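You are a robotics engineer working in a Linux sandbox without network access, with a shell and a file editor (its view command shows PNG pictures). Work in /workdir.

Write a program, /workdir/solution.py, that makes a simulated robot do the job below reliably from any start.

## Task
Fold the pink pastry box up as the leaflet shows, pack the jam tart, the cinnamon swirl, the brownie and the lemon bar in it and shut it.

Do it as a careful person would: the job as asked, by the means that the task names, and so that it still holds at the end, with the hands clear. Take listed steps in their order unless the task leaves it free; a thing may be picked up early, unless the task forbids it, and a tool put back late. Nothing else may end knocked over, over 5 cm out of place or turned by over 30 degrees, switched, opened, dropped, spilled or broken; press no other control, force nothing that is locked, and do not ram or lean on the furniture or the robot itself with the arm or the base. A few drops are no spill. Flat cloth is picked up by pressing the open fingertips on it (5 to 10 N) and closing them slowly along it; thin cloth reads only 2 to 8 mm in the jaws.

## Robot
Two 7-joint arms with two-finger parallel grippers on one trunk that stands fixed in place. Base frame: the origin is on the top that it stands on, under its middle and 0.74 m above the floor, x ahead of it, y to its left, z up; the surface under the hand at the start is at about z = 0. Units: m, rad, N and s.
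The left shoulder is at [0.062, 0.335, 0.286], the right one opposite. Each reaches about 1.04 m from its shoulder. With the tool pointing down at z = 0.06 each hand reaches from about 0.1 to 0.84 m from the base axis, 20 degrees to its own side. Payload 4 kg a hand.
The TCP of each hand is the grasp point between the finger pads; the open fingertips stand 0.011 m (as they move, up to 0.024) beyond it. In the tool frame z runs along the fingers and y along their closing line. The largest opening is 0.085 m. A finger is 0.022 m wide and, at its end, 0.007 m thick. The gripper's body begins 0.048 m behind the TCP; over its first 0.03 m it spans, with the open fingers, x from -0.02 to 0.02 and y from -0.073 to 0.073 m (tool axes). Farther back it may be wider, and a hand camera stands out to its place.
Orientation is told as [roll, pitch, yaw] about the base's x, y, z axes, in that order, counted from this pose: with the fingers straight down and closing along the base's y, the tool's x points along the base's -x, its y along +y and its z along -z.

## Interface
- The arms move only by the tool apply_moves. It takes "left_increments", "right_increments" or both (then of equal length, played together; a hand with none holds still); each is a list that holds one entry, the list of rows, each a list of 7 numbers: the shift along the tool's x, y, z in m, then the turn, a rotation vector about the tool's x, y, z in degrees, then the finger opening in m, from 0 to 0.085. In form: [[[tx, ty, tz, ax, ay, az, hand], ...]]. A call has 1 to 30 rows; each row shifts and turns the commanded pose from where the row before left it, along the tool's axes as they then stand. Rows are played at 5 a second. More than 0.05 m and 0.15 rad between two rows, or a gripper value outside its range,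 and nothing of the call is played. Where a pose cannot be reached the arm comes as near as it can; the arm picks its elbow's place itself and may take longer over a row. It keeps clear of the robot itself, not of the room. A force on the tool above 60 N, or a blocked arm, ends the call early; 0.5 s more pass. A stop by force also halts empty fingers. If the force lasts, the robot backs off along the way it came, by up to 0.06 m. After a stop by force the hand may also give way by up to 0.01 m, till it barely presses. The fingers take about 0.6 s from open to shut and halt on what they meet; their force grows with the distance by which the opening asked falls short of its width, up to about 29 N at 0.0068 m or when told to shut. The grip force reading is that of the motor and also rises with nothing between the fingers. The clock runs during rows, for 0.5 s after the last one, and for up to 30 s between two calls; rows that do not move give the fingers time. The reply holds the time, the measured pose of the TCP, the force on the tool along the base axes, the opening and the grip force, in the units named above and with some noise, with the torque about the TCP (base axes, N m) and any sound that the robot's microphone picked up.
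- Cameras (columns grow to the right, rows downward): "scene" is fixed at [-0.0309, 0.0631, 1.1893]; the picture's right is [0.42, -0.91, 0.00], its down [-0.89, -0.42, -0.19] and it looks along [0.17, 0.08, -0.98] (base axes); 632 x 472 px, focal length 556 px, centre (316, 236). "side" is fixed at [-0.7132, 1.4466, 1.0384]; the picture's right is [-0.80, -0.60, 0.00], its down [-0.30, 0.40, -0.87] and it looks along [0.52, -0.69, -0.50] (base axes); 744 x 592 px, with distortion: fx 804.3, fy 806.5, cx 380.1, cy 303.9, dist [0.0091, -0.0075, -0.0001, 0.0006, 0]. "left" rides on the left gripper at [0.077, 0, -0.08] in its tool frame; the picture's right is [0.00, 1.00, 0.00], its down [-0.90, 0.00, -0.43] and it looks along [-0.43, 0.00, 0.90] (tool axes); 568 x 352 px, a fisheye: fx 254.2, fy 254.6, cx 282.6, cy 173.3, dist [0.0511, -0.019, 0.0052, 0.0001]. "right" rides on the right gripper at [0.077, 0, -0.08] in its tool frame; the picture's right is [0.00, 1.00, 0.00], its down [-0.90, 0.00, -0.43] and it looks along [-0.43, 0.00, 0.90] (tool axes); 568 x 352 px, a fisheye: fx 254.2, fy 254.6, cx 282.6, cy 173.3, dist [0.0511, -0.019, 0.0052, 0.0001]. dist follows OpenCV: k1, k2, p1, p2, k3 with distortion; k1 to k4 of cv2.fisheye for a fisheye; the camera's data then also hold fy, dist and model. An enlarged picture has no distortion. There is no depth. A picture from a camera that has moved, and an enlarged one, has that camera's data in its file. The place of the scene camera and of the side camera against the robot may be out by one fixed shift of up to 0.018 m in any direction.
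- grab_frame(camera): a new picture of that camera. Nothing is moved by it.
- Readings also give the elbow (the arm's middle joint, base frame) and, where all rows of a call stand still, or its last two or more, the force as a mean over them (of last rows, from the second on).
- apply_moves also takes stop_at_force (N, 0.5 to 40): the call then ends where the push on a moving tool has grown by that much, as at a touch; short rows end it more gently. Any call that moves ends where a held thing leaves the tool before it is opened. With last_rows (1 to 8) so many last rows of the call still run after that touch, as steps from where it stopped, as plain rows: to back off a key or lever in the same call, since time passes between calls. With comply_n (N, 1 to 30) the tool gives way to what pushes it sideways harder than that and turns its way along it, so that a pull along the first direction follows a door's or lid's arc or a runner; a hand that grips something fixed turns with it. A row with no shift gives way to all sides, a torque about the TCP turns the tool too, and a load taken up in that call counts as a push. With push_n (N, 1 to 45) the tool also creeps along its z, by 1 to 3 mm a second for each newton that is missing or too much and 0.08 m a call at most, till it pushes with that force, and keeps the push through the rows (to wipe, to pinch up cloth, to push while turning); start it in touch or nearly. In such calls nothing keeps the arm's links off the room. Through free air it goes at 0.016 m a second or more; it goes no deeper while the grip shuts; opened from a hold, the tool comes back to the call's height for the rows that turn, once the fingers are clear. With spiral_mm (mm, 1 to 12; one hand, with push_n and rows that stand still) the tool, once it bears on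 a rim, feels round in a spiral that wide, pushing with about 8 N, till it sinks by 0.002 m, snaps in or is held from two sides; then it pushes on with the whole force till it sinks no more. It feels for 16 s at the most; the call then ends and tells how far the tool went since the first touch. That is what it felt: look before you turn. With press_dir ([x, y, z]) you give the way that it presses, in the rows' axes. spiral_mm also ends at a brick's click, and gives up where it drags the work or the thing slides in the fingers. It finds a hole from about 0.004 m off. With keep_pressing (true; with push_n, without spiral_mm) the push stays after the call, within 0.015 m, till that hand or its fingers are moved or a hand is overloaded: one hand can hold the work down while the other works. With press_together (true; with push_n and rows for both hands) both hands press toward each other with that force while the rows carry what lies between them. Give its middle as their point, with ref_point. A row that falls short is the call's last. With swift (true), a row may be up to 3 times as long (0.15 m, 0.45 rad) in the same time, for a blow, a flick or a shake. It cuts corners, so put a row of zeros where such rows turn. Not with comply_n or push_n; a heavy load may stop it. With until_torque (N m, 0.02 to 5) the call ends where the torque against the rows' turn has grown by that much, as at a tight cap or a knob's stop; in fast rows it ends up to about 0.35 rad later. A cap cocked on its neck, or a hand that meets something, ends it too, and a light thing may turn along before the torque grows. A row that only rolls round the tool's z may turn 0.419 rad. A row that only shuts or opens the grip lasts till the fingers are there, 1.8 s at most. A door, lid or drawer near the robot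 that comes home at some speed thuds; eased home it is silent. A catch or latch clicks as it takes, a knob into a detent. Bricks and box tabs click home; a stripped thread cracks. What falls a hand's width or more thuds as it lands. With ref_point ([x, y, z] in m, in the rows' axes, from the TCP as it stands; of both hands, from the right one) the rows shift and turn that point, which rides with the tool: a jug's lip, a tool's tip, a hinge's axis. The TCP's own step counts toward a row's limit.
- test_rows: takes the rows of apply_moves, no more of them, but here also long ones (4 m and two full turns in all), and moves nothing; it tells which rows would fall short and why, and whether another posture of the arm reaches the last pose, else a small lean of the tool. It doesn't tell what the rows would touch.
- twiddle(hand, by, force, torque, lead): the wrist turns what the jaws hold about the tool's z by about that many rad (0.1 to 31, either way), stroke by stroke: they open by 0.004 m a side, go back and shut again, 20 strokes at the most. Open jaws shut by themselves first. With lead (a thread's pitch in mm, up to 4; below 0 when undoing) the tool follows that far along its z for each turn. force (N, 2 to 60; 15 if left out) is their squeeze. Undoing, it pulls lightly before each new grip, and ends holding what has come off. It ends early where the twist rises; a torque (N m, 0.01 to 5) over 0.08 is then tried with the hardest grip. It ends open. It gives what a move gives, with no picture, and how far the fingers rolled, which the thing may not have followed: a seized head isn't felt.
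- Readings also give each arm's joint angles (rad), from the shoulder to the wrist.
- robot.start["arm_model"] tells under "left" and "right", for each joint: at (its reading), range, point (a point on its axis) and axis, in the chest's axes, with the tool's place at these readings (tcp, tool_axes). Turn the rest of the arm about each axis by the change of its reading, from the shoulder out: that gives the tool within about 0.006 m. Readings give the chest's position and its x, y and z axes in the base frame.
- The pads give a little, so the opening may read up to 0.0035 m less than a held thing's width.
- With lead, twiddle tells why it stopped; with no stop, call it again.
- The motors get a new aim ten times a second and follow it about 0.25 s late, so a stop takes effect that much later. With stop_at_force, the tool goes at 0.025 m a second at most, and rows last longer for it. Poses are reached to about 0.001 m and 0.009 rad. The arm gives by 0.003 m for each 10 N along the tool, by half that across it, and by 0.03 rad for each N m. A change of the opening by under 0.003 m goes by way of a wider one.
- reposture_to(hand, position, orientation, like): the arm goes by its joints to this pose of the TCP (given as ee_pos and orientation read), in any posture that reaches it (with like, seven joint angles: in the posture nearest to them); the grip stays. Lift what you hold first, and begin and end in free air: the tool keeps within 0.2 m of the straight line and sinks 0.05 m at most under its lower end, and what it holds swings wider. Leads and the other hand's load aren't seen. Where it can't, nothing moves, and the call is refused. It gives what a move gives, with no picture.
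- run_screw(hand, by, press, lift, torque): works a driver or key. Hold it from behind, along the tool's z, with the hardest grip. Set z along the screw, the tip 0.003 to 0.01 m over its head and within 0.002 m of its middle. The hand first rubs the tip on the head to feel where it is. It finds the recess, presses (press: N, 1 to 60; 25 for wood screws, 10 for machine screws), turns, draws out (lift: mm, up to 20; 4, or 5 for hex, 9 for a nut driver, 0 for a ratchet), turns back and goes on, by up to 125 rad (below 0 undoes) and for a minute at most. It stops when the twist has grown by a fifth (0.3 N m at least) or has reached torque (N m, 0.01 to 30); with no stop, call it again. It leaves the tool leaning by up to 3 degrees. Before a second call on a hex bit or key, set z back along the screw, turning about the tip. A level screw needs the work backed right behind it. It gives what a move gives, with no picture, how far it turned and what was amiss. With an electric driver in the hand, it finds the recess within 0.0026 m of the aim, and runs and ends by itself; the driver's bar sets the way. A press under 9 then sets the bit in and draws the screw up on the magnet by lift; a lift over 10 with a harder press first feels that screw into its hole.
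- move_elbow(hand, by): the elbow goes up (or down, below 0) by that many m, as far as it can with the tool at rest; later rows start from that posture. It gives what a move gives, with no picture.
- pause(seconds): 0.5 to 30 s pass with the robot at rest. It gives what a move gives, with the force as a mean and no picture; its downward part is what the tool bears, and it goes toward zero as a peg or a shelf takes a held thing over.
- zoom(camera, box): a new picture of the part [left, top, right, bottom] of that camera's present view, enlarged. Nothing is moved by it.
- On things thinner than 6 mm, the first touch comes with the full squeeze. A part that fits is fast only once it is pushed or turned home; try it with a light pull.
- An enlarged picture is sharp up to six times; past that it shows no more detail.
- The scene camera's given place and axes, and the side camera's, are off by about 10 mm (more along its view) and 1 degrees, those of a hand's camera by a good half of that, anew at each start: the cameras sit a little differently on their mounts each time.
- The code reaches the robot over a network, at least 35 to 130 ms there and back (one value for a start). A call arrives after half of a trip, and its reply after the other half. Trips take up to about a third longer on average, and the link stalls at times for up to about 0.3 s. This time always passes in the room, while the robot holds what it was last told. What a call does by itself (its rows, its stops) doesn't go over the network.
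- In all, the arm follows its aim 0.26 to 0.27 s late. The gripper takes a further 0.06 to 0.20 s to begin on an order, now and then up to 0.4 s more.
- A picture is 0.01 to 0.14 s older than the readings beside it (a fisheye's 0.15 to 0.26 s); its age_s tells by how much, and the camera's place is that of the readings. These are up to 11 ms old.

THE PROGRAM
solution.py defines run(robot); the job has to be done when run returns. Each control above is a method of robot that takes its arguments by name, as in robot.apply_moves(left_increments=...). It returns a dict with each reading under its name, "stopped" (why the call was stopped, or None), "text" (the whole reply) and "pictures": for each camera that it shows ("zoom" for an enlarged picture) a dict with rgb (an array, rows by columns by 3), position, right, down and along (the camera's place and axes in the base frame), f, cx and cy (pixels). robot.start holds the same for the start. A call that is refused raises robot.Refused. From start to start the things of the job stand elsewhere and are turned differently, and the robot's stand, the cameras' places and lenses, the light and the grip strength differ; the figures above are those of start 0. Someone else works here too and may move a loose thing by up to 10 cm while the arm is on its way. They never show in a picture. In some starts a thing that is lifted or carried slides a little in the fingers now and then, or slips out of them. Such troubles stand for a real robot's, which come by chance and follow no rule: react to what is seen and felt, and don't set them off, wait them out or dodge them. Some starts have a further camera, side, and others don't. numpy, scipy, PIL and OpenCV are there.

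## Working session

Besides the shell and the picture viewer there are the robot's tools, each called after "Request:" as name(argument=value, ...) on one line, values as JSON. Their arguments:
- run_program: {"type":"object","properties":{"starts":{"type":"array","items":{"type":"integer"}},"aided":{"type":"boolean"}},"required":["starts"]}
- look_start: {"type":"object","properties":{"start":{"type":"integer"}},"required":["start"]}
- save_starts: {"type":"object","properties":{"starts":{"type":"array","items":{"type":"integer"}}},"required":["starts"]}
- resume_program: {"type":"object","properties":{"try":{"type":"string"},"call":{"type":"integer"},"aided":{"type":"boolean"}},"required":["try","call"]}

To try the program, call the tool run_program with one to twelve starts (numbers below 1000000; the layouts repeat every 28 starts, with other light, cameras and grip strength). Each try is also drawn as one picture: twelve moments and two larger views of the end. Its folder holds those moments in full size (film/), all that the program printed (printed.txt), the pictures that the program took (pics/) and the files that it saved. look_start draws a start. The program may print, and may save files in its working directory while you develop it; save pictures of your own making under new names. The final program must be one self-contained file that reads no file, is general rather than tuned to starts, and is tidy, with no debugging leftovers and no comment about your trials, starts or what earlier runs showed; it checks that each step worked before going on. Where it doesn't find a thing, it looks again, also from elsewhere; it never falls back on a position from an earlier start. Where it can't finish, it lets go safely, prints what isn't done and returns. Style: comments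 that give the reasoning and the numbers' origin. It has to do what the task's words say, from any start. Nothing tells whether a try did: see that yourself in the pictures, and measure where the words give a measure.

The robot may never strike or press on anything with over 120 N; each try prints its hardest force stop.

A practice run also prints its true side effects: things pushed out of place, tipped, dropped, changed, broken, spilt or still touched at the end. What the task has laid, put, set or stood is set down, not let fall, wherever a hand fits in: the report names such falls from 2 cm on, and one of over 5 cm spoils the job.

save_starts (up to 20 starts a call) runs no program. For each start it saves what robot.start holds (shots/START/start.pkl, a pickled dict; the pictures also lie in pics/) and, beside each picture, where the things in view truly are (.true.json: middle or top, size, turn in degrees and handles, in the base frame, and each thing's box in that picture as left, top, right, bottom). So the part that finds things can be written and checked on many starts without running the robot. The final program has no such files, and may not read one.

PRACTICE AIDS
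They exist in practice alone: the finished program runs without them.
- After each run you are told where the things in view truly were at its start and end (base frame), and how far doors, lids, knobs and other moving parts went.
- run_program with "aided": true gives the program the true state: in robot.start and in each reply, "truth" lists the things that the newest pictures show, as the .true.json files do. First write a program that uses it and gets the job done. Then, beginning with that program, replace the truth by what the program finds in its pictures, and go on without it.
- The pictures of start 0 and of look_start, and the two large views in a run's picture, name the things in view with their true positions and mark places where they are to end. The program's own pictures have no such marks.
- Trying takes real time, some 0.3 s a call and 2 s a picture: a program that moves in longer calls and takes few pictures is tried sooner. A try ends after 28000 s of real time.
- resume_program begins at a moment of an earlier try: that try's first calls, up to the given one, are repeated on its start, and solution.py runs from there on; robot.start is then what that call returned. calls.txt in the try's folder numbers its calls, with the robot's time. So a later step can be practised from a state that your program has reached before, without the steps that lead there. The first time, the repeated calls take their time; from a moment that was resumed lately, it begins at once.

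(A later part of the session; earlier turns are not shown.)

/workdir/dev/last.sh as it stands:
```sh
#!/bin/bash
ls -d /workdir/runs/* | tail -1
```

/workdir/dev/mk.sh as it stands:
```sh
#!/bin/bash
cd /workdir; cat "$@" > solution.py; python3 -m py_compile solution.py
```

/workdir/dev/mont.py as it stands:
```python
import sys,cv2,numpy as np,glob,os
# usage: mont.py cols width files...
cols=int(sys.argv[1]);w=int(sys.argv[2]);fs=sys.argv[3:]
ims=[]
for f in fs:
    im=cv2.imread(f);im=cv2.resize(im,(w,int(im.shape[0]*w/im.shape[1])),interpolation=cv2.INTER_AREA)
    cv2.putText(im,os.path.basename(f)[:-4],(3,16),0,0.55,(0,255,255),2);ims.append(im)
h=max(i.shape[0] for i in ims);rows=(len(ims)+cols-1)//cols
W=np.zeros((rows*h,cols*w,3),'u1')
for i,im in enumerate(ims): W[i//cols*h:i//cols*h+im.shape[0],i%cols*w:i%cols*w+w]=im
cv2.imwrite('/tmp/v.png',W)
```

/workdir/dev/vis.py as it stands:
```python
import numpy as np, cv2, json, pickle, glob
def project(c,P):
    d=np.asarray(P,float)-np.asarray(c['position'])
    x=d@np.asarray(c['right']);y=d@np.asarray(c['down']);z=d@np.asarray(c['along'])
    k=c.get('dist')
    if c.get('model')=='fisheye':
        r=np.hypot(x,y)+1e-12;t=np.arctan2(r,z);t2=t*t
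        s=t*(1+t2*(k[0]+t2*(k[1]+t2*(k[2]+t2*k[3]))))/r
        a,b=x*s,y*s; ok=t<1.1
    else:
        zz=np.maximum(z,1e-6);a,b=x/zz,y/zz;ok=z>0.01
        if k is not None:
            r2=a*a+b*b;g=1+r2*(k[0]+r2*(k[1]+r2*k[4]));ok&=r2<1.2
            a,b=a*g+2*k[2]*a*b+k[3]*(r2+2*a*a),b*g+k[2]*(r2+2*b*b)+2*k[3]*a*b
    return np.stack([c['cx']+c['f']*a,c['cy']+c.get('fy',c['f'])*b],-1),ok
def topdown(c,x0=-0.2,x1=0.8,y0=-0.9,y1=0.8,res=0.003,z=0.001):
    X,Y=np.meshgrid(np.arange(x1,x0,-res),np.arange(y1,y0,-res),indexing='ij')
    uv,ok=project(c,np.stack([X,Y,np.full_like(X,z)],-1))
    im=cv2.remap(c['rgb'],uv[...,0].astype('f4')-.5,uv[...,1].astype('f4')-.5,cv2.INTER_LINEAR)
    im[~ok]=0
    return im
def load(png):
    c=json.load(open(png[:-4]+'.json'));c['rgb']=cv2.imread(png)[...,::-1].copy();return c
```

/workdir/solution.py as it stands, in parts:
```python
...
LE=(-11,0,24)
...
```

```bash
cd /workdir
cat > dev/lib1.py <<'E'
import numpy as np, json, time, cv2
from scipy.spatial.transform import Rotation as Rot
LOG=open('log.txt','w')
def log(*a):
    print(*a,file=LOG,flush=True)
np.set_printoptions(precision=1,suppress=True,linewidth=200)
R0=np.diag([-1.,1,-1])
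def rot(v): return Rot.from_rotvec(np.radians(v)).as_matrix()
def rz(d): return rot([0,0,d])
def unit(d): return np.array([np.cos(np.radians(d)),np.sin(np.radians(d))])
SHOULDER={'left':np.array([60.,333]),'right':np.array([60.,-333])}
SHORT={'left side':'Ls','right side':'Rs','left front ear':'Lfe','right front ear':'Rfe','front wall':'F','wall top':'T','inner wall':'I','left back ear':'Lbe','right back ear':'Rbe','back wall':'B','lid':'Lid','left lid wing':'Lw','right lid wing':'Rw','lid flap':'Fl'}
TIP=(0,0,24);LE=(-11,0,24)
# pose = [x,y,z (TCP, mm), yaw, lean_x, lean_y (deg), grip mm]
def axes(q): return rot([-q[5],q[4],0])@rz(q[3])@R0
class Hand:
    def __init__(s,rig,name):
        s.rig=rig;s.name=name
        r=rig.r;p=np.array(r[name+'_ee_pos'])*1000
        j=r[name+'_joint angles']
        s.q=np.r_[p,0,0,0,np.clip(r[name+'_gripper_width']*1000,0,85)]
        s.q[3]=s.azim(p)+180+np.degrees(j[6])*(1 if name=='right' else -1)
        s.q=s.meas()
    def azim(s,p):
        d=p[:2]-SHOULDER[s.name];return np.degrees(np.arctan2(d[1],d[0]))
    def meas(s):
        r=s.rig.r;R=Rot.from_euler('xyz',r[s.name+'_orientation']).as_matrix()
        up=R[:,2];h=np.hypot(up[0],up[1]);lean=up[:2]/max(h,1e-9)*np.degrees(np.arctan2(h,up[2]))
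        Y=rot([-lean[1],lean[0],0]).T@R;yaw=np.degrees(np.arctan2(Y[1,0],Y[0,0]))
        return np.r_[np.array(r[s.name+'_ee_pos'])*1000,s.q[3]+(yaw-s.q[3]+180)%360-180,lean,s.q[6]]
    def sync(s): s.q=s.meas()
    def force(s):
        r=s.rig.r;return np.array(r.get(s.name+'_mean force',r[s.name+'_force']))
    def line(s,*wps,step=40,astep=8):
        out=[];a=s.q
        for b in wps:
            b=np.array(b,float);d=b-a
            n=int(max(1,np.ceil(np.linalg.norm(d[:3])/step),np.ceil(np.linalg.norm(d[3:6])/astep)))
            out+=[a+d*k/n for k in range(1,n+1)];a=b
        return out
    def go(s,*wps,step=40,**kw): return s.rig.play({s:s.line(*wps,step=step)},**kw)
    def by(s,d,**kw): return s.go(s.q+np.r_[d,0,0,0,0],**kw)
    def still(s,n=3,**kw): return s.rig.play({s:[s.q]*n},**kw)
    def grip(s,g):
        q=s.q.copy();q[6]=g;return s.rig.play({s:[q]})
    def wind(s,q):
        q=np.array(q,float);a=s.azim(q);q[3]=a+(q[3]-a)%360;return q
    def near(s,q):
        q=np.array(q,float);q[3]=s.q[3]+(q[3]-s.q[3]+180)%360-180;return q
    def route(s,q,z=150):
        q=s.wind(q);a=s.q.copy();b=q.copy();a[2]=max(a[2],z);b[2]=max(b[2],z)
        return s.line(a,b,q) if a[2]>s.q[2] else s.line(b,q)
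class Rig:
    def __init__(s,robot):
        s.robot=robot;s.things={};s.cams=dict(robot.start.get('pictures',{}))
        s.take(robot.start)
        if not hasattr(s,'r'): s.take(robot.pause(seconds=0.5))
        s.L=Hand(s,'left');s.R=Hand(s,'right');s.n=0
    def take(s,r):
        if 'left_ee_pos' in r: s.r=r
        for t in r.get('truth') or []: s.things[t['name']]=t
        s.last=r
        for l in r.get('text','').split('\n'):
            k=l.split(':')[0]
            if l and (k not in r or ' ' in k) and not any(w in l for w in('joint angles','chest','mean force','still pressing','joints allow','changed by as much','f, cx and cy')): log('   TXT',l[:300])
        return r
    def play(s,paths,push=None,**kw):
        n=max(len(p) for p in paths.values())
        if push is not None:
            (h,)=paths;d=np.array(push,float);f=np.linalg.norm(d);d/=f
            kw.update(push_n=float(f),press_dir=(axes(h.q).T@d).tolist())
        for i in range(0,n,30):
            args={}
            for h,path in paths.items():
                path=list(path)+[path[-1]]*(n-len(path));rows=[]
                for q in path[i:i+30]:
                    R=axes(h.q)
                    rows.append([*(R.T@(q[:3]-h.q[:3])/1000).tolist(),*np.degrees(Rot.from_matrix(R.T@axes(q)).as_rotvec()).tolist(),float(q[6])/1000]);h.q=np.array(q)
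                args[h.name+'_increments']=[rows]
            s.take(s.robot.apply_moves(**args,**kw))
            if s.r['stopped'] or 'out of reach' in s.r['text']:
                for h in paths: h.sync()
                return False
        if push is not None:
            h.q[:3]+=d*((h.meas()-h.q)[:3]@d+f*(0.15+0.2*abs(d@axes(h.q)[:,2])))
        return True
    def ang(s):
        tr={t['name']:t for t in s.last.get('truth') or []}
        o=' '.join(f"{v}={tr['pink pastry box '+k]['now']:.0f}" for k,v in SHORT.items() if 'pink pastry box '+k in tr and abs(tr['pink pastry box '+k]['now'])>1.5)
        b=tr.get('pink pastry box')
        if b and hasattr(s,'o'):
            d=s.B.T@(np.array(b['centre'])*1000-s.o-[0,0,1])
            if np.abs(d).max()>1.5 or abs(b['yaw']-s.yaw)>1 or b['tilt']: o+=f" BOX{d} {b['yaw']-s.yaw:.0f} t{b['tilt']}"
        return o
    def a(s,k):
        for n,v in SHORT.items():
            if v==k: return s.things.get('pink pastry box '+n,{}).get('now')
    def frame(s):
        b=s.things['pink pastry box'];s.o=np.array([*b['centre'][:2],0.])*1000
        ps=[(t,) for t in s.last.get('truth') or [] if 'axis' in t]
        s.yaw=b['yaw'];s.B=rz(s.yaw);log('frame',s.o,s.yaw)
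    def Q(s,pt,face,loc=TIP,lean=(0,0),g=0):
        q=np.r_[0,0,0,s.yaw+face,(s.B@np.r_[lean,0])[:2],g]
        q[:3]=s.o+s.B@np.array(pt,float)-axes(q)@loc
        return q
    def V(s,*d): return s.B@np.array(d,float)
    def tip(s,h,loc=TIP):
        q=h.meas();return s.B.T@(q[:3]+axes(q)@loc-s.o)
    def say(s,h,tag,loc=TIP):
        log(f"{tag} [{s.r['clock']}]",s.tip(h,loc),'F',s.B.T@h.force(),s.ang())
    def shot(s,cam='scene',at=(0,0,25),size=150):
        if cam in('left','right'): return s.take(s.robot.grab_frame(camera=cam))
        if cam not in s.cams: s.cams.update(s.robot.grab_frame(camera=cam)['pictures'])
        c=s.cams[cam];d=(s.o+s.B@np.array(at,float))/1000-c['position'];z=d@c['along']
        x=c['cx']+c['f']*(d@c['right'])/z;y=c['cy']+c['f']*(d@c['down'])/z;w=size/1000*c['f']/z
        H,W=c['rgb'].shape[:2]
        return s.take(s.robot.zoom(camera=cam,box=[int(max(0,x-w)),int(max(0,y-.75*w)),int(min(W,x+w)),int(min(H,y+.75*w))]))
    def hold(s,h,f=15):
        h.by([0,0,-20],step=2,stop_at_force=3)
        h.still(5,push=[0,0,-f],keep_pressing=True)
    def up(s,*hs,z=130):
        for h in hs: h.sync()
        s.play({h:h.line(np.r_[h.q[:2],max(z,h.q[2]),h.q[3:]]) for h in hs})
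    def lift_edge(s,h,out,rad,f=5,stages=(0,15,35,55)):
        # h stands just outside the edge; out: box-frame direction (deg) from hinge to edge
        o=s.V(*unit(out),0);z=np.array([0,0,1.])
        h.by([0,0,-15],step=2,stop_at_force=3)
        h.by(-o*20,step=1.5,stop_at_force=5);s.say(h,'edge',LE)
        h.still(3,push=-o*f)
        for a,b in zip(stages,stages[1:]):
            A=np.radians(np.linspace(a,b,int(np.ceil(np.radians(b-a)*rad/1.6))+1));m=0 if a==0 else A.mean()
            pts=[h.q+np.r_[rad*(o*(np.cos(t)-np.cos(A[0]))+z*(np.sin(t)-np.sin(A[0]))),0,0,0,0] for t in A[1:]]
            s.play({h:pts},push=-f*(o*np.cos(m)+z*np.sin(m)));s.say(h,'  arc',LE)
E
cat > dev/e5.py <<'E'
def side(r,sg,H,W,dwell):
    f=180 if sg>0 else 0
    r.play({H:H.route(r.Q((-sg*55,15,8),f+180)),W:W.route(r.Q((sg*142,0,5),f,LE))})
    r.hold(H)
    r.lift_edge(W,f+180,54)
    T=lambda u,z:W.near(r.Q((sg*u,0,z),f,LE))
    W.sync();W.go(T(140,45),T(140,8),step=15);r.say(W,'rel',LE)
    W.go(T(128,8),T(112,24),T(80,28),T(45,26),step=8);r.say(W,'fold',LE)
    if dwell: r.take(r.robot.pause(seconds=dwell))
    W.go(T(110,28),step=15);r.say(W,'rel',LE)
    r.up(H,W)
def run(robot):
    r=Rig(robot);r.frame();L,R=r.L,r.R
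    r.play({L:L.route(r.Q((0,0,6),90))});L.by([0,0,-20],step=2,stop_at_force=3)
    for k in range(3):
        d=np.array([295,30,0])-r.o
        if np.linalg.norm(d)<8: break
        L.by(d*1.3,step=10,push=[0,0,-8]);r.frame()
    r.up(L);L.go(L.q+[0,200,0,0,0,0,0])
    side(r,1,L,R,10)
    side(r,-1,R,L,0)
    r.shot('scene');r.shot('side')
    # look at the right gripper with the left camera
    L.go(L.wind([300,200,250,-90,0,0,85]))
    R.go(R.wind([330,-20,80,180,0,0,0]));r.shot('left');r.take(robot.zoom(camera='left',box=[180,130,390,330]))
    R.go(R.wind([330,-100,200,180,0,0,0]))
E
dev/mk.sh dev/lib1.py dev/e5.py
```

```text
(no output)
```

Request:
run_program(starts=[4], aided=true)

```text
start 4: the program ran to its end; ended at 86 s after 41 calls; force stops 0; side effects: none; picture: runs/015_start4/film.png
truly, at the start (base frame, m): pink pastry box middle [0.197, 0.054, 0.001], turned -91.0 degrees; jam tart middle [0.215, -0.234, 0.017], turned -68.0 degrees; pink pastry box inside top [0.198, 0.054, 0.002], turned -91.0 degrees; cinnamon swirl middle [0.25, -0.31, 0.017], turned -28.0 degrees; brownie middle [0.302, -0.2, 0.017], turned -60.0 degrees; lemon bar middle [0.336, -0.276, 0.017], turned -148.0 degrees; pink pastry box right lid wing middle [0.384, -0.047, 0.001], turned to 0.0 degrees (shut 90.0, open 0.0); pink pastry box right back ear middle [0.289, -0.055, 0.001], turned to 0.0 degrees (shut 90.0, open 0.0); pink pastry box lid middle [0.382, 0.051, 0.001], turned to 0.0 degrees (shut 90.0, open 0.0); pink pastry box back wall middle [0.291, 0.053, 0.001], turned to -0.0 degrees (shut 90.0, open 0.0); pink pastry box lid flap middle [0.468, 0.05, 0.001], turned to 0.0 degrees (shut 90.0, open 0.0); pink pastry box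 right side middle [0.196, -0.054, 0.001], turned to -0.0 degrees (shut 90.0, open 0.0); pink pastry box left lid wing middle [0.386, 0.15, 0.001], turned to 0.0 degrees (shut 90.0, open 0.0); serving slate middle [0.275, -0.254, 0.004], turned -68.0 degrees; pink pastry box left back ear middle [0.292, 0.16, 0.001], turned to 0.0 degrees (shut 90.0, open 0.0); pink pastry box right front ear middle [0.102, -0.053, 0.001], turned to -0.0 degrees (shut 90.0, open 0.0)
truly, at the end (base frame, m): pink pastry box middle [0.294, 0.03, 0.001], turned -89.0 degrees; jam tart middle [0.215, -0.234, 0.017], turned -68.0 degrees; pink pastry box inside top [0.295, 0.03, 0.002], turned -89.0 degrees; cinnamon swirl middle [0.25, -0.31, 0.017], turned -28.0 degrees; brownie middle [0.302, -0.2, 0.017], turned -60.0 degrees; lemon bar middle [0.336, -0.276, 0.017], turned -148.0 degrees; pink pastry box right side middle [0.294, -0.052, 0.028], turned to 86.6 degrees (shut 90.0, open 0.0); pink pastry box right back ear middle [0.388, -0.055, 0.028], turned to -7.0 degrees (shut 90.0, open 0.0); pink pastry box right front ear middle [0.201, -0.057, 0.028], turned to -7.0 degrees (shut 90.0, open 0.0); pink pastry box left side middle [0.293, 0.119, 0.027], turned to 72.4 degrees (shut 90.0, open 0.0); pink pastry box back wall middle [0.388, 0.031, 0.001], turned to 0.1 degrees (shut 90.0, open 0.0); pink pastry box right lid wing middle [0.483, -0.066, 0.001], turned to 0.0 degrees (shut 90.0, open 0.0); serving slate middle [0.275, -0.254, 0.004], turned -68.0 degrees; pink pastry box left back ear middle [0.386, 0.12, 0.026], turned to -0.3 degrees (shut 90.0, open 0.0); pink pastry box left front ear middle [0.199, 0.118, 0.027], turned to -0.3 degrees (shut 90.0, open 0.0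); pink pastry box front wall middle [0.199, 0.029, 0.001], turned to 0.0 degrees (shut 90.0, open 0.0)
truly, parts that move: pink pastry box right lid wing turns from 90 (shut) to 0 (open) degrees: 0 at the start, 0 to 0.1 on the way, 0 at the end; pink pastry box right back ear turns from 90 (shut) to 0 (open) degrees: 0 at the start, -19.2 to 0.2 on the way, -7 at the end; pink pastry box lid turns from 90 (shut) to 0 (open) degrees: 0 at the start, -0.1 to 0 on the way, -0.1 at the end; pink pastry box back wall turns from 90 (shut) to 0 (open) degrees: -0 at the start, -0 to 0.1 on the way, 0.1 at the end; pink pastry box lid flap turns from 90 (shut) to 0 (open) degrees: 0 at the start, 0 to 0 on the way, 0 at the end; pink pastry box right side turns from 90 (shut) to 0 (open) degrees: -0 at the start, -0 to 146 on the way, 86.6 at the end; pink pastry box left lid wing turns from 90 (shut) to 0 (open) degrees: 0 at the start, 0 to 0.1 on the way, 0.1 at the end; pink pastry box left back ear turns from 90 (shut) to 0 (open) degrees: 0 at the start, -11.3 to 0.3 on the way, -0.3 at the end
```

```bash
cd /workdir; d=$(dev/last.sh); cat $d/log.txt; tail -9 $d/calls.txt; python3 dev/mont.py 2 560 $(ls $d/pics/*.png | grep -v 000_)
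```

```text
frame [197.  54.   0.] -91.0
frame [281.  32.   0.] -90.0
frame [293.  30.   0.] -89.0
edge [26.6] [134.9  -0.4   0. ] F [ 0.8 -0.   0.2] 
  arc [30.2] [133.1  -0.6  13.4] F [ 4.9 -0.8 -0.5] Rs=14
  arc [33.1] [125.2  -0.8  30.9] F [ 4.9 -0.2  0.9] Rs=35
  arc [36.1] [111.2  -0.6  45.5] F [ 3.4 -0.2  2.3] Rs=56
rel [37.7] [138.5  -0.6   7.7] F [-0.  -0.1 -0.3] Rs=24
fold [41.2] [46.3 -0.  26.1] F [ 6.7 -0.2  3.3] Rs=144 Rfe=-10 Rbe=-10
rel [53.4] [107.8   0.6  27.6] F [ 0.2 -0.   0.6] Rs=87 Rfe=-7 Rbe=-7
edge [62.0] [-140.8   -0.    -0.2] F [0.6 0.2 0.2] Rs=87 Rfe=-7 Rbe=-7
  arc [65.5] [-134.4   -0.7   12.4] F [-4.6  2.1 -0.8] Ls=13 Rs=87 Rfe=-7 Rbe=-7
  arc [68.5] [-126.9   -0.9   30. ] F [-4.5  0.1  1.1] Ls=34 Rs=87 Rfe=-7 Rbe=-7
  arc [71.5] [-112.    -0.9   44.1] F [-3.1  0.1  1.2] Ls=57 Rs=87 Rfe=-7 Rbe=-7
rel [73.1] [-138.7   -0.3    7.4] F [-0.3  1.1 -0.2] Ls=24 Rs=87 Rfe=-7 Rbe=-7
fold [76.7] [-47.    0.6  26.1] F [-8.  -1.3  3.3] Ls=145 Rs=87 Lfe=-11 Rfe=-7 Lbe=-11 Rbe=-7
rel [78.2] [-108.9    0.3   28.1] F [ 0.3  0.2 -1. ] Ls=72 Rs=87 Rfe=-7 Rbe=-7
33 78.2 s apply_moves
34 79.5 s apply_moves
35 79.6 s zoom
36 79.6 s zoom
37 81.0 s apply_moves
38 84.1 s apply_moves
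39 84.4 s grab_frame
40 84.4 s zoom
41 85.8 s apply_moves
```

View /tmp/v.png

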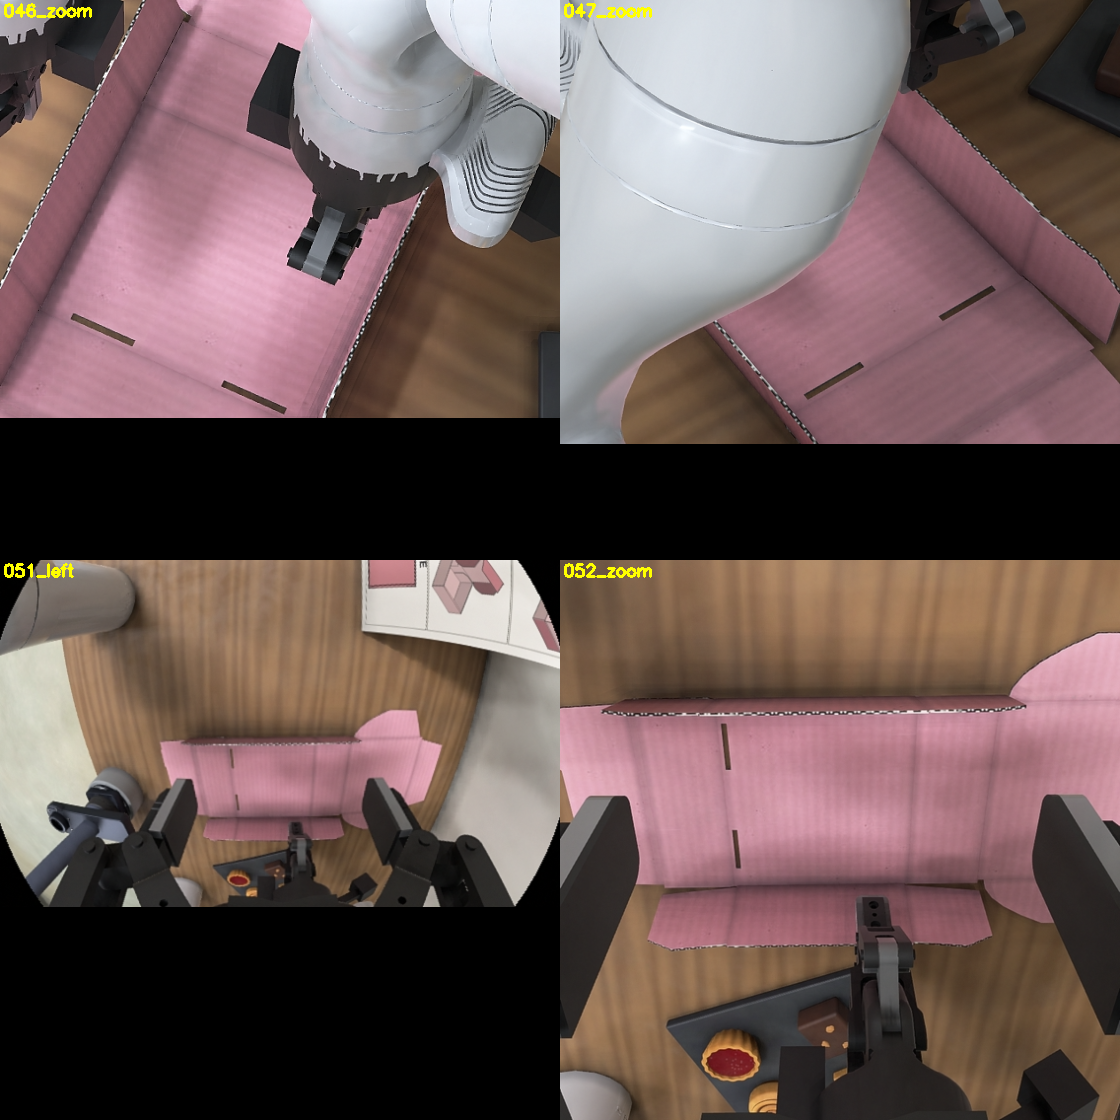

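```bash
cd /workdir && cat dev/lib1.py && cat dev/e5.py && cat dev/mk.sh dev/last.sh dev/mont.py dev/vis.py
```

```text
import numpy as np, json, time, cv2
from scipy.spatial.transform import Rotation as Rot
LOG=open('log.txt','w')
def log(*a):
    print(*a,file=LOG,flush=True)
np.set_printoptions(precision=1,suppress=True,linewidth=200)
R0=np.diag([-1.,1,-1])
def rot(v): return Rot.from_rotvec(np.radians(v)).as_matrix()
def rz(d): return rot([0,0,d])
def unit(d): return np.array([np.cos(np.radians(d)),np.sin(np.radians(d))])
SHOULDER={'left':np.array([60.,333]),'right':np.array([60.,-333])}
SHORT={'left side':'Ls','right side':'Rs','left front ear':'Lfe','right front ear':'Rfe','front wall':'F','wall top':'T','inner wall':'I','left back ear':'Lbe','right back ear':'Rbe','back wall':'B','lid':'Lid','left lid wing':'Lw','right lid wing':'Rw','lid flap':'Fl'}
TIP=(0,0,24);LE=(-11,0,24)
# pose = [x,y,z (TCP, mm), yaw, lean_x, lean_y (deg), grip mm]
def axes(q): return rot([-q[5],q[4],0])@rz(q[3])@R0
class Hand:
    def __init__(s,rig,name):
        s.rig=rig;s.name=name
        r=rig.r;p=np.array(r[name+'_ee_pos'])*1000
        j=r[name+'_joint angles']
        s.q=np.r_[p,0,0,0,np.clip(r[name+'_gripper_width']*1000,0,85)]
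        s.q[3]=s.azim(p)+180+np.degrees(j[6])*(1 if name=='right' else -1)
        s.q=s.meas()
    def azim(s,p):
        d=p[:2]-SHOULDER[s.name];return np.degrees(np.arctan2(d[1],d[0]))
    def meas(s):
        r=s.rig.r;R=Rot.from_euler('xyz',r[s.name+'_orientation']).as_matrix()
        up=R[:,2];h=np.hypot(up[0],up[1]);lean=up[:2]/max(h,1e-9)*np.degrees(np.arctan2(h,up[2]))
        Y=rot([-lean[1],lean[0],0]).T@R;yaw=np.degrees(np.arctan2(Y[1,0],Y[0,0]))
        return np.r_[np.array(r[s.name+'_ee_pos'])*1000,s.q[3]+(yaw-s.q[3]+180)%360-180,lean,s.q[6]]
    def sync(s): s.q=s.meas()
    def force(s):
        r=s.rig.r;return np.array(r.get(s.name+'_mean force',r[s.name+'_force']))
    def line(s,*wps,step=40,astep=8):
        out=[];a=s.q
        for b in wps:
            b=np.array(b,float);d=b-a
            n=int(max(1,np.ceil(np.linalg.norm(d[:3])/step),np.ceil(np.linalg.norm(d[3:6])/astep)))
            out+=[a+d*k/n for k in range(1,n+1)];a=b
        return out
    def go(s,*wps,step=40,**kw): return s.rig.play({s:s.line(*wps,step=step)},**kw)
    def by(s,d,**kw): return s.go(s.q+np.r_[d,0,0,0,0],**kw)
    def still(s,n=3,**kw): return s.rig.play({s:[s.q]*n},**kw)
    def grip(s,g):
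        q=s.q.copy();q[6]=g;return s.rig.play({s:[q]})
    def wind(s,q):
        q=np.array(q,float);a=s.azim(q);q[3]=a+(q[3]-a)%360;return q
    def near(s,q):
        q=np.array(q,float);q[3]=s.q[3]+(q[3]-s.q[3]+180)%360-180;return q
    def route(s,q,z=150):
        q=s.wind(q);a=s.q.copy();b=q.copy();a[2]=max(a[2],z);b[2]=max(b[2],z)
        return s.line(a,b,q) if a[2]>s.q[2] else s.line(b,q)
class Rig:
    def __init__(s,robot):
        s.robot=robot;s.things={};s.cams=dict(robot.start.get('pictures',{}))
        s.take(robot.start)
        if not hasattr(s,'r'): s.take(robot.pause(seconds=0.5))
        s.L=Hand(s,'left');s.R=Hand(s,'right');s.n=0
    def take(s,r):
        if 'left_ee_pos' in r: s.r=r
        for t in r.get('truth') or []: s.things[t['name']]=t
        s.last=r
        for l in r.get('text','').split('\n'):
            k=l.split(':')[0]
            if l and (k not in r or ' ' in k) and not any(w in l for w in('joint angles','chest','mean force','still pressing','joints allow','changed by as much','f, cx and cy')): log('   TXT',l[:300])
        return r
    def play(s,paths,push=None,**kw):
        n=max(len(p) for p in paths.values())
        if push is not None:
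            (h,)=paths;d=np.array(push,float);f=np.linalg.norm(d);d/=f
            kw.update(push_n=float(f),press_dir=(axes(h.q).T@d).tolist())
        for i in range(0,n,30):
            args={}
            for h,path in paths.items():
                path=list(path)+[path[-1]]*(n-len(path));rows=[]
                for q in path[i:i+30]:
                    R=axes(h.q)
                    rows.append([*(R.T@(q[:3]-h.q[:3])/1000).tolist(),*np.degrees(Rot.from_matrix(R.T@axes(q)).as_rotvec()).tolist(),float(q[6])/1000]);h.q=np.array(q)
                args[h.name+'_increments']=[rows]
            s.take(s.robot.apply_moves(**args,**kw))
            if s.r['stopped'] or 'out of reach' in s.r['text']:
                for h in paths: h.sync()
                return False
        if push is not None:
            h.q[:3]+=d*((h.meas()-h.q)[:3]@d+f*(0.15+0.2*abs(d@axes(h.q)[:,2])))
        return True
    def ang(s):
        tr={t['name']:t for t in s.last.get('truth') or []}
        o=' '.join(f"{v}={tr['pink pastry box '+k]['now']:.0f}" for k,v in SHORT.items() if 'pink pastry box '+k in tr and abs(tr['pink pastry box '+k]['now'])>1.5)
        b=tr.get('pink pastry box')
        if b and hasattr(s,'o'):
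            d=s.B.T@(np.array(b['centre'])*1000-s.o-[0,0,1])
            if np.abs(d).max()>1.5 or abs(b['yaw']-s.yaw)>1 or b['tilt']: o+=f" BOX{d} {b['yaw']-s.yaw:.0f} t{b['tilt']}"
        return o
    def a(s,k):
        for n,v in SHORT.items():
            if v==k: return s.things.get('pink pastry box '+n,{}).get('now')
    def frame(s):
        b=s.things['pink pastry box'];s.o=np.array([*b['centre'][:2],0.])*1000
        ps=[(t,) for t in s.last.get('truth') or [] if 'axis' in t]
        s.yaw=b['yaw'];s.B=rz(s.yaw);log('frame',s.o,s.yaw)
    def Q(s,pt,face,loc=TIP,lean=(0,0),g=0):
        q=np.r_[0,0,0,s.yaw+face,(s.B@np.r_[lean,0])[:2],g]
        q[:3]=s.o+s.B@np.array(pt,float)-axes(q)@loc
        return q
    def V(s,*d): return s.B@np.array(d,float)
    def tip(s,h,loc=TIP):
        q=h.meas();return s.B.T@(q[:3]+axes(q)@loc-s.o)
    def say(s,h,tag,loc=TIP):
        log(f"{tag} [{s.r['clock']}]",s.tip(h,loc),'F',s.B.T@h.force(),s.ang())
    def shot(s,cam='scene',at=(0,0,25),size=150):
        if cam in('left','right'): return s.take(s.robot.grab_frame(camera=cam))
        if cam not in s.cams: s.cams.update(s.robot.grab_frame(camera=cam)['pictures'])
        c=s.cams[cam];d=(s.o+s.B@np.array(at,float))/1000-c['position'];z=d@c['along']
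        x=c['cx']+c['f']*(d@c['right'])/z;y=c['cy']+c['f']*(d@c['down'])/z;w=size/1000*c['f']/z
        H,W=c['rgb'].shape[:2]
        return s.take(s.robot.zoom(camera=cam,box=[int(max(0,x-w)),int(max(0,y-.75*w)),int(min(W,x+w)),int(min(H,y+.75*w))]))
    def hold(s,h,f=15):
        h.by([0,0,-20],step=2,stop_at_force=3)
        h.still(5,push=[0,0,-f],keep_pressing=True)
    def up(s,*hs,z=130):
        for h in hs: h.sync()
        s.play({h:h.line(np.r_[h.q[:2],max(z,h.q[2]),h.q[3:]]) for h in hs})
    def lift_edge(s,h,out,rad,f=5,stages=(0,15,35,55)):
        # h stands just outside the edge; out: box-frame direction (deg) from hinge to edge
        o=s.V(*unit(out),0);z=np.array([0,0,1.])
        h.by([0,0,-15],step=2,stop_at_force=3)
        h.by(-o*20,step=1.5,stop_at_force=5);s.say(h,'edge',LE)
        h.still(3,push=-o*f)
        for a,b in zip(stages,stages[1:]):
            A=np.radians(np.linspace(a,b,int(np.ceil(np.radians(b-a)*rad/1.6))+1));m=0 if a==0 else A.mean()
            pts=[h.q+np.r_[rad*(o*(np.cos(t)-np.cos(A[0]))+z*(np.sin(t)-np.sin(A[0]))),0,0,0,0] for t in A[1:]]
            s.play({h:pts},push=-f*(o*np.cos(m)+z*np.sin(m)));s.say(h,'  arc',LE)
def side(r,sg,H,W,dwell):
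    f=180 if sg>0 else 0
    r.play({H:H.route(r.Q((-sg*55,15,8),f+180)),W:W.route(r.Q((sg*142,0,5),f,LE))})
    r.hold(H)
    r.lift_edge(W,f+180,54)
    T=lambda u,z:W.near(r.Q((sg*u,0,z),f,LE))
    W.sync();W.go(T(140,45),T(140,8),step=15);r.say(W,'rel',LE)
    W.go(T(128,8),T(112,24),T(80,28),T(45,26),step=8);r.say(W,'fold',LE)
    if dwell: r.take(r.robot.pause(seconds=dwell))
    W.go(T(110,28),step=15);r.say(W,'rel',LE)
    r.up(H,W)
def run(robot):
    r=Rig(robot);r.frame();L,R=r.L,r.R
    r.play({L:L.route(r.Q((0,0,6),90))});L.by([0,0,-20],step=2,stop_at_force=3)
    for k in range(3):
        d=np.array([295,30,0])-r.o
        if np.linalg.norm(d)<8: break
        L.by(d*1.3,step=10,push=[0,0,-8]);r.frame()
    r.up(L);L.go(L.q+[0,200,0,0,0,0,0])
    side(r,1,L,R,10)
    side(r,-1,R,L,0)
    r.shot('scene');r.shot('side')
    # look at the right gripper with the left camera
    L.go(L.wind([300,200,250,-90,0,0,85]))
    R.go(R.wind([330,-20,80,180,0,0,0]));r.shot('left');r.take(robot.zoom(camera='left',box=[180,130,390,330]))
    R.go(R.wind([330,-100,200,180,0,0,0]))
#!/bin/bash
cd /workdir; cat "$@" > solution.py; python3 -m py_compile solution.py
#!/bin/bash
ls -d /workdir/runs/* | tail -1
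import sys,cv2,numpy as np,glob,os
# usage: mont.py cols width files...
cols=int(sys.argv[1]);w=int(sys.argv[2]);fs=sys.argv[3:]
ims=[]
for f in fs:
    im=cv2.imread(f);im=cv2.resize(im,(w,int(im.shape[0]*w/im.shape[1])),interpolation=cv2.INTER_AREA)
    cv2.putText(im,os.path.basename(f)[:-4],(3,16),0,0.55,(0,255,255),2);ims.append(im)
h=max(i.shape[0] for i in ims);rows=(len(ims)+cols-1)//cols
W=np.zeros((rows*h,cols*w,3),'u1')
for i,im in enumerate(ims): W[i//cols*h:i//cols*h+im.shape[0],i%cols*w:i%cols*w+w]=im
cv2.imwrite('/tmp/v.png',W)
import numpy as np, cv2, json, pickle, glob
def project(c,P):
    d=np.asarray(P,float)-np.asarray(c['position'])
    x=d@np.asarray(c['right']);y=d@np.asarray(c['down']);z=d@np.asarray(c['along'])
    k=c.get('dist')
    if c.get('model')=='fisheye':
        r=np.hypot(x,y)+1e-12;t=np.arctan2(r,z);t2=t*t
        s=t*(1+t2*(k[0]+t2*(k[1]+t2*(k[2]+t2*k[3]))))/r
        a,b=x*s,y*s; ok=t<1.1
    else:
        zz=np.maximum(z,1e-6);a,b=x/zz,y/zz;ok=z>0.01
        if k is not None:
            r2=a*a+b*b;g=1+r2*(k[0]+r2*(k[1]+r2*k[4]));ok&=r2<1.2
            a,b=a*g+2*k[2]*a*b+k[3]*(r2+2*a*a),b*g+k[2]*(r2+2*b*b)+2*k[3]*a*b
    return np.stack([c['cx']+c['f']*a,c['cy']+c.get('fy',c['f'])*b],-1),ok
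def topdown(c,x0=-0.2,x1=0.8,y0=-0.9,y1=0.8,res=0.003,z=0.001):
    X,Y=np.meshgrid(np.arange(x1,x0,-res),np.arange(y1,y0,-res),indexing='ij')
    uv,ok=project(c,np.stack([X,Y,np.full_like(X,z)],-1))
    im=cv2.remap(c['rgb'],uv[...,0].astype('f4')-.5,uv[...,1].astype('f4')-.5,cv2.INTER_LINEAR)
    im[~ok]=0
    return im
def load(png):
    c=json.load(open(png[:-4]+'.json'));c['rgb']=cv2.imread(png)[...,::-1].copy();return c
```

```bash
cd /workdir && ls runs start0 start0/pics && cat runs/015_start4/calls.txt | cut -c1-200 && cat runs/015_start4/log.txt | cut -c1-250 | tail -60
```

```text
runs:
003_start6
004_start4
005_start4
006_start4
007_start4
008_start4
009_start4
010_start4
011_start4
012_start4
013_start4
014_start4
015_start4

start0:
pics

start0/pics:
000_left.json
000_left.png
000_right.json
000_right.png
000_scene.json
000_scene.png
000_side.json
000_side.png
1 2.5 s apply_moves
2 3.8 s apply_moves
3 7.1 s apply_moves
4 8.1 s apply_moves
5 9.3 s apply_moves
6 11.0 s apply_moves
7 17.6 s apply_moves
8 19.9 s apply_moves
9 21.1 s apply_moves
10 22.7 s apply_moves
11 24.2 s apply_moves
12 26.6 s apply_moves
13 27.8 s apply_moves
14 30.2 s apply_moves
15 33.1 s apply_moves
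16 36.1 s apply_moves
17 37.7 s apply_moves
18 41.2 s apply_moves
19 51.8 s pause
20 53.4 s apply_moves
21 54.5 s apply_moves
22 56.7 s apply_moves
23 58.2 s apply_moves
24 59.8 s apply_moves
25 60.8 s apply_moves
26 62.0 s apply_moves
27 63.1 s apply_moves
28 65.5 s apply_moves
29 68.5 s apply_moves
30 71.5 s apply_moves
31 73.1 s apply_moves
32 76.7 s apply_moves
33 78.2 s apply_moves
34 79.5 s apply_moves
35 79.6 s zoom
36 79.6 s zoom
37 81.0 s apply_moves
38 84.1 s apply_moves
39 84.4 s grab_frame
40 84.4 s zoom
41 85.8 s apply_moves
frame [197.  54.   0.] -91.0
frame [281.  32.   0.] -90.0
frame [293.  30.   0.] -89.0
edge [26.6] [134.9  -0.4   0. ] F [ 0.8 -0.   0.2] 
  arc [30.2] [133.1  -0.6  13.4] F [ 4.9 -0.8 -0.5] Rs=14
  arc [33.1] [125.2  -0.8  30.9] F [ 4.9 -0.2  0.9] Rs=35
  arc [36.1] [111.2  -0.6  45.5] F [ 3.4 -0.2  2.3] Rs=56
rel [37.7] [138.5  -0.6   7.7] F [-0.  -0.1 -0.3] Rs=24
fold [41.2] [46.3 -0.  26.1] F [ 6.7 -0.2  3.3] Rs=144 Rfe=-10 Rbe=-10
rel [53.4] [107.8   0.6  27.6] F [ 0.2 -0.   0.6] Rs=87 Rfe=-7 Rbe=-7
edge [62.0] [-140.8   -0.    -0.2] F [0.6 0.2 0.2] Rs=87 Rfe=-7 Rbe=-7
  arc [65.5] [-134.4   -0.7   12.4] F [-4.6  2.1 -0.8] Ls=13 Rs=87 Rfe=-7 Rbe=-7
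  arc [68.5] [-126.9   -0.9   30. ] F [-4.5  0.1  1.1] Ls=34 Rs=87 Rfe=-7 Rbe=-7
  arc [71.5] [-112.    -0.9   44.1] F [-3.1  0.1  1.2] Ls=57 Rs=87 Rfe=-7 Rbe=-7
rel [73.1] [-138.7   -0.3    7.4] F [-0.3  1.1 -0.2] Ls=24 Rs=87 Rfe=-7 Rbe=-7
fold [76.7] [-47.    0.6  26.1] F [-8.  -1.3  3.3] Ls=145 Rs=87 Lfe=-11 Rfe=-7 Lbe=-11 Rbe=-7
rel [78.2] [-108.9    0.3   28.1] F [ 0.3  0.2 -1. ] Ls=72 Rs=87 Rfe=-7 Rbe=-7
```

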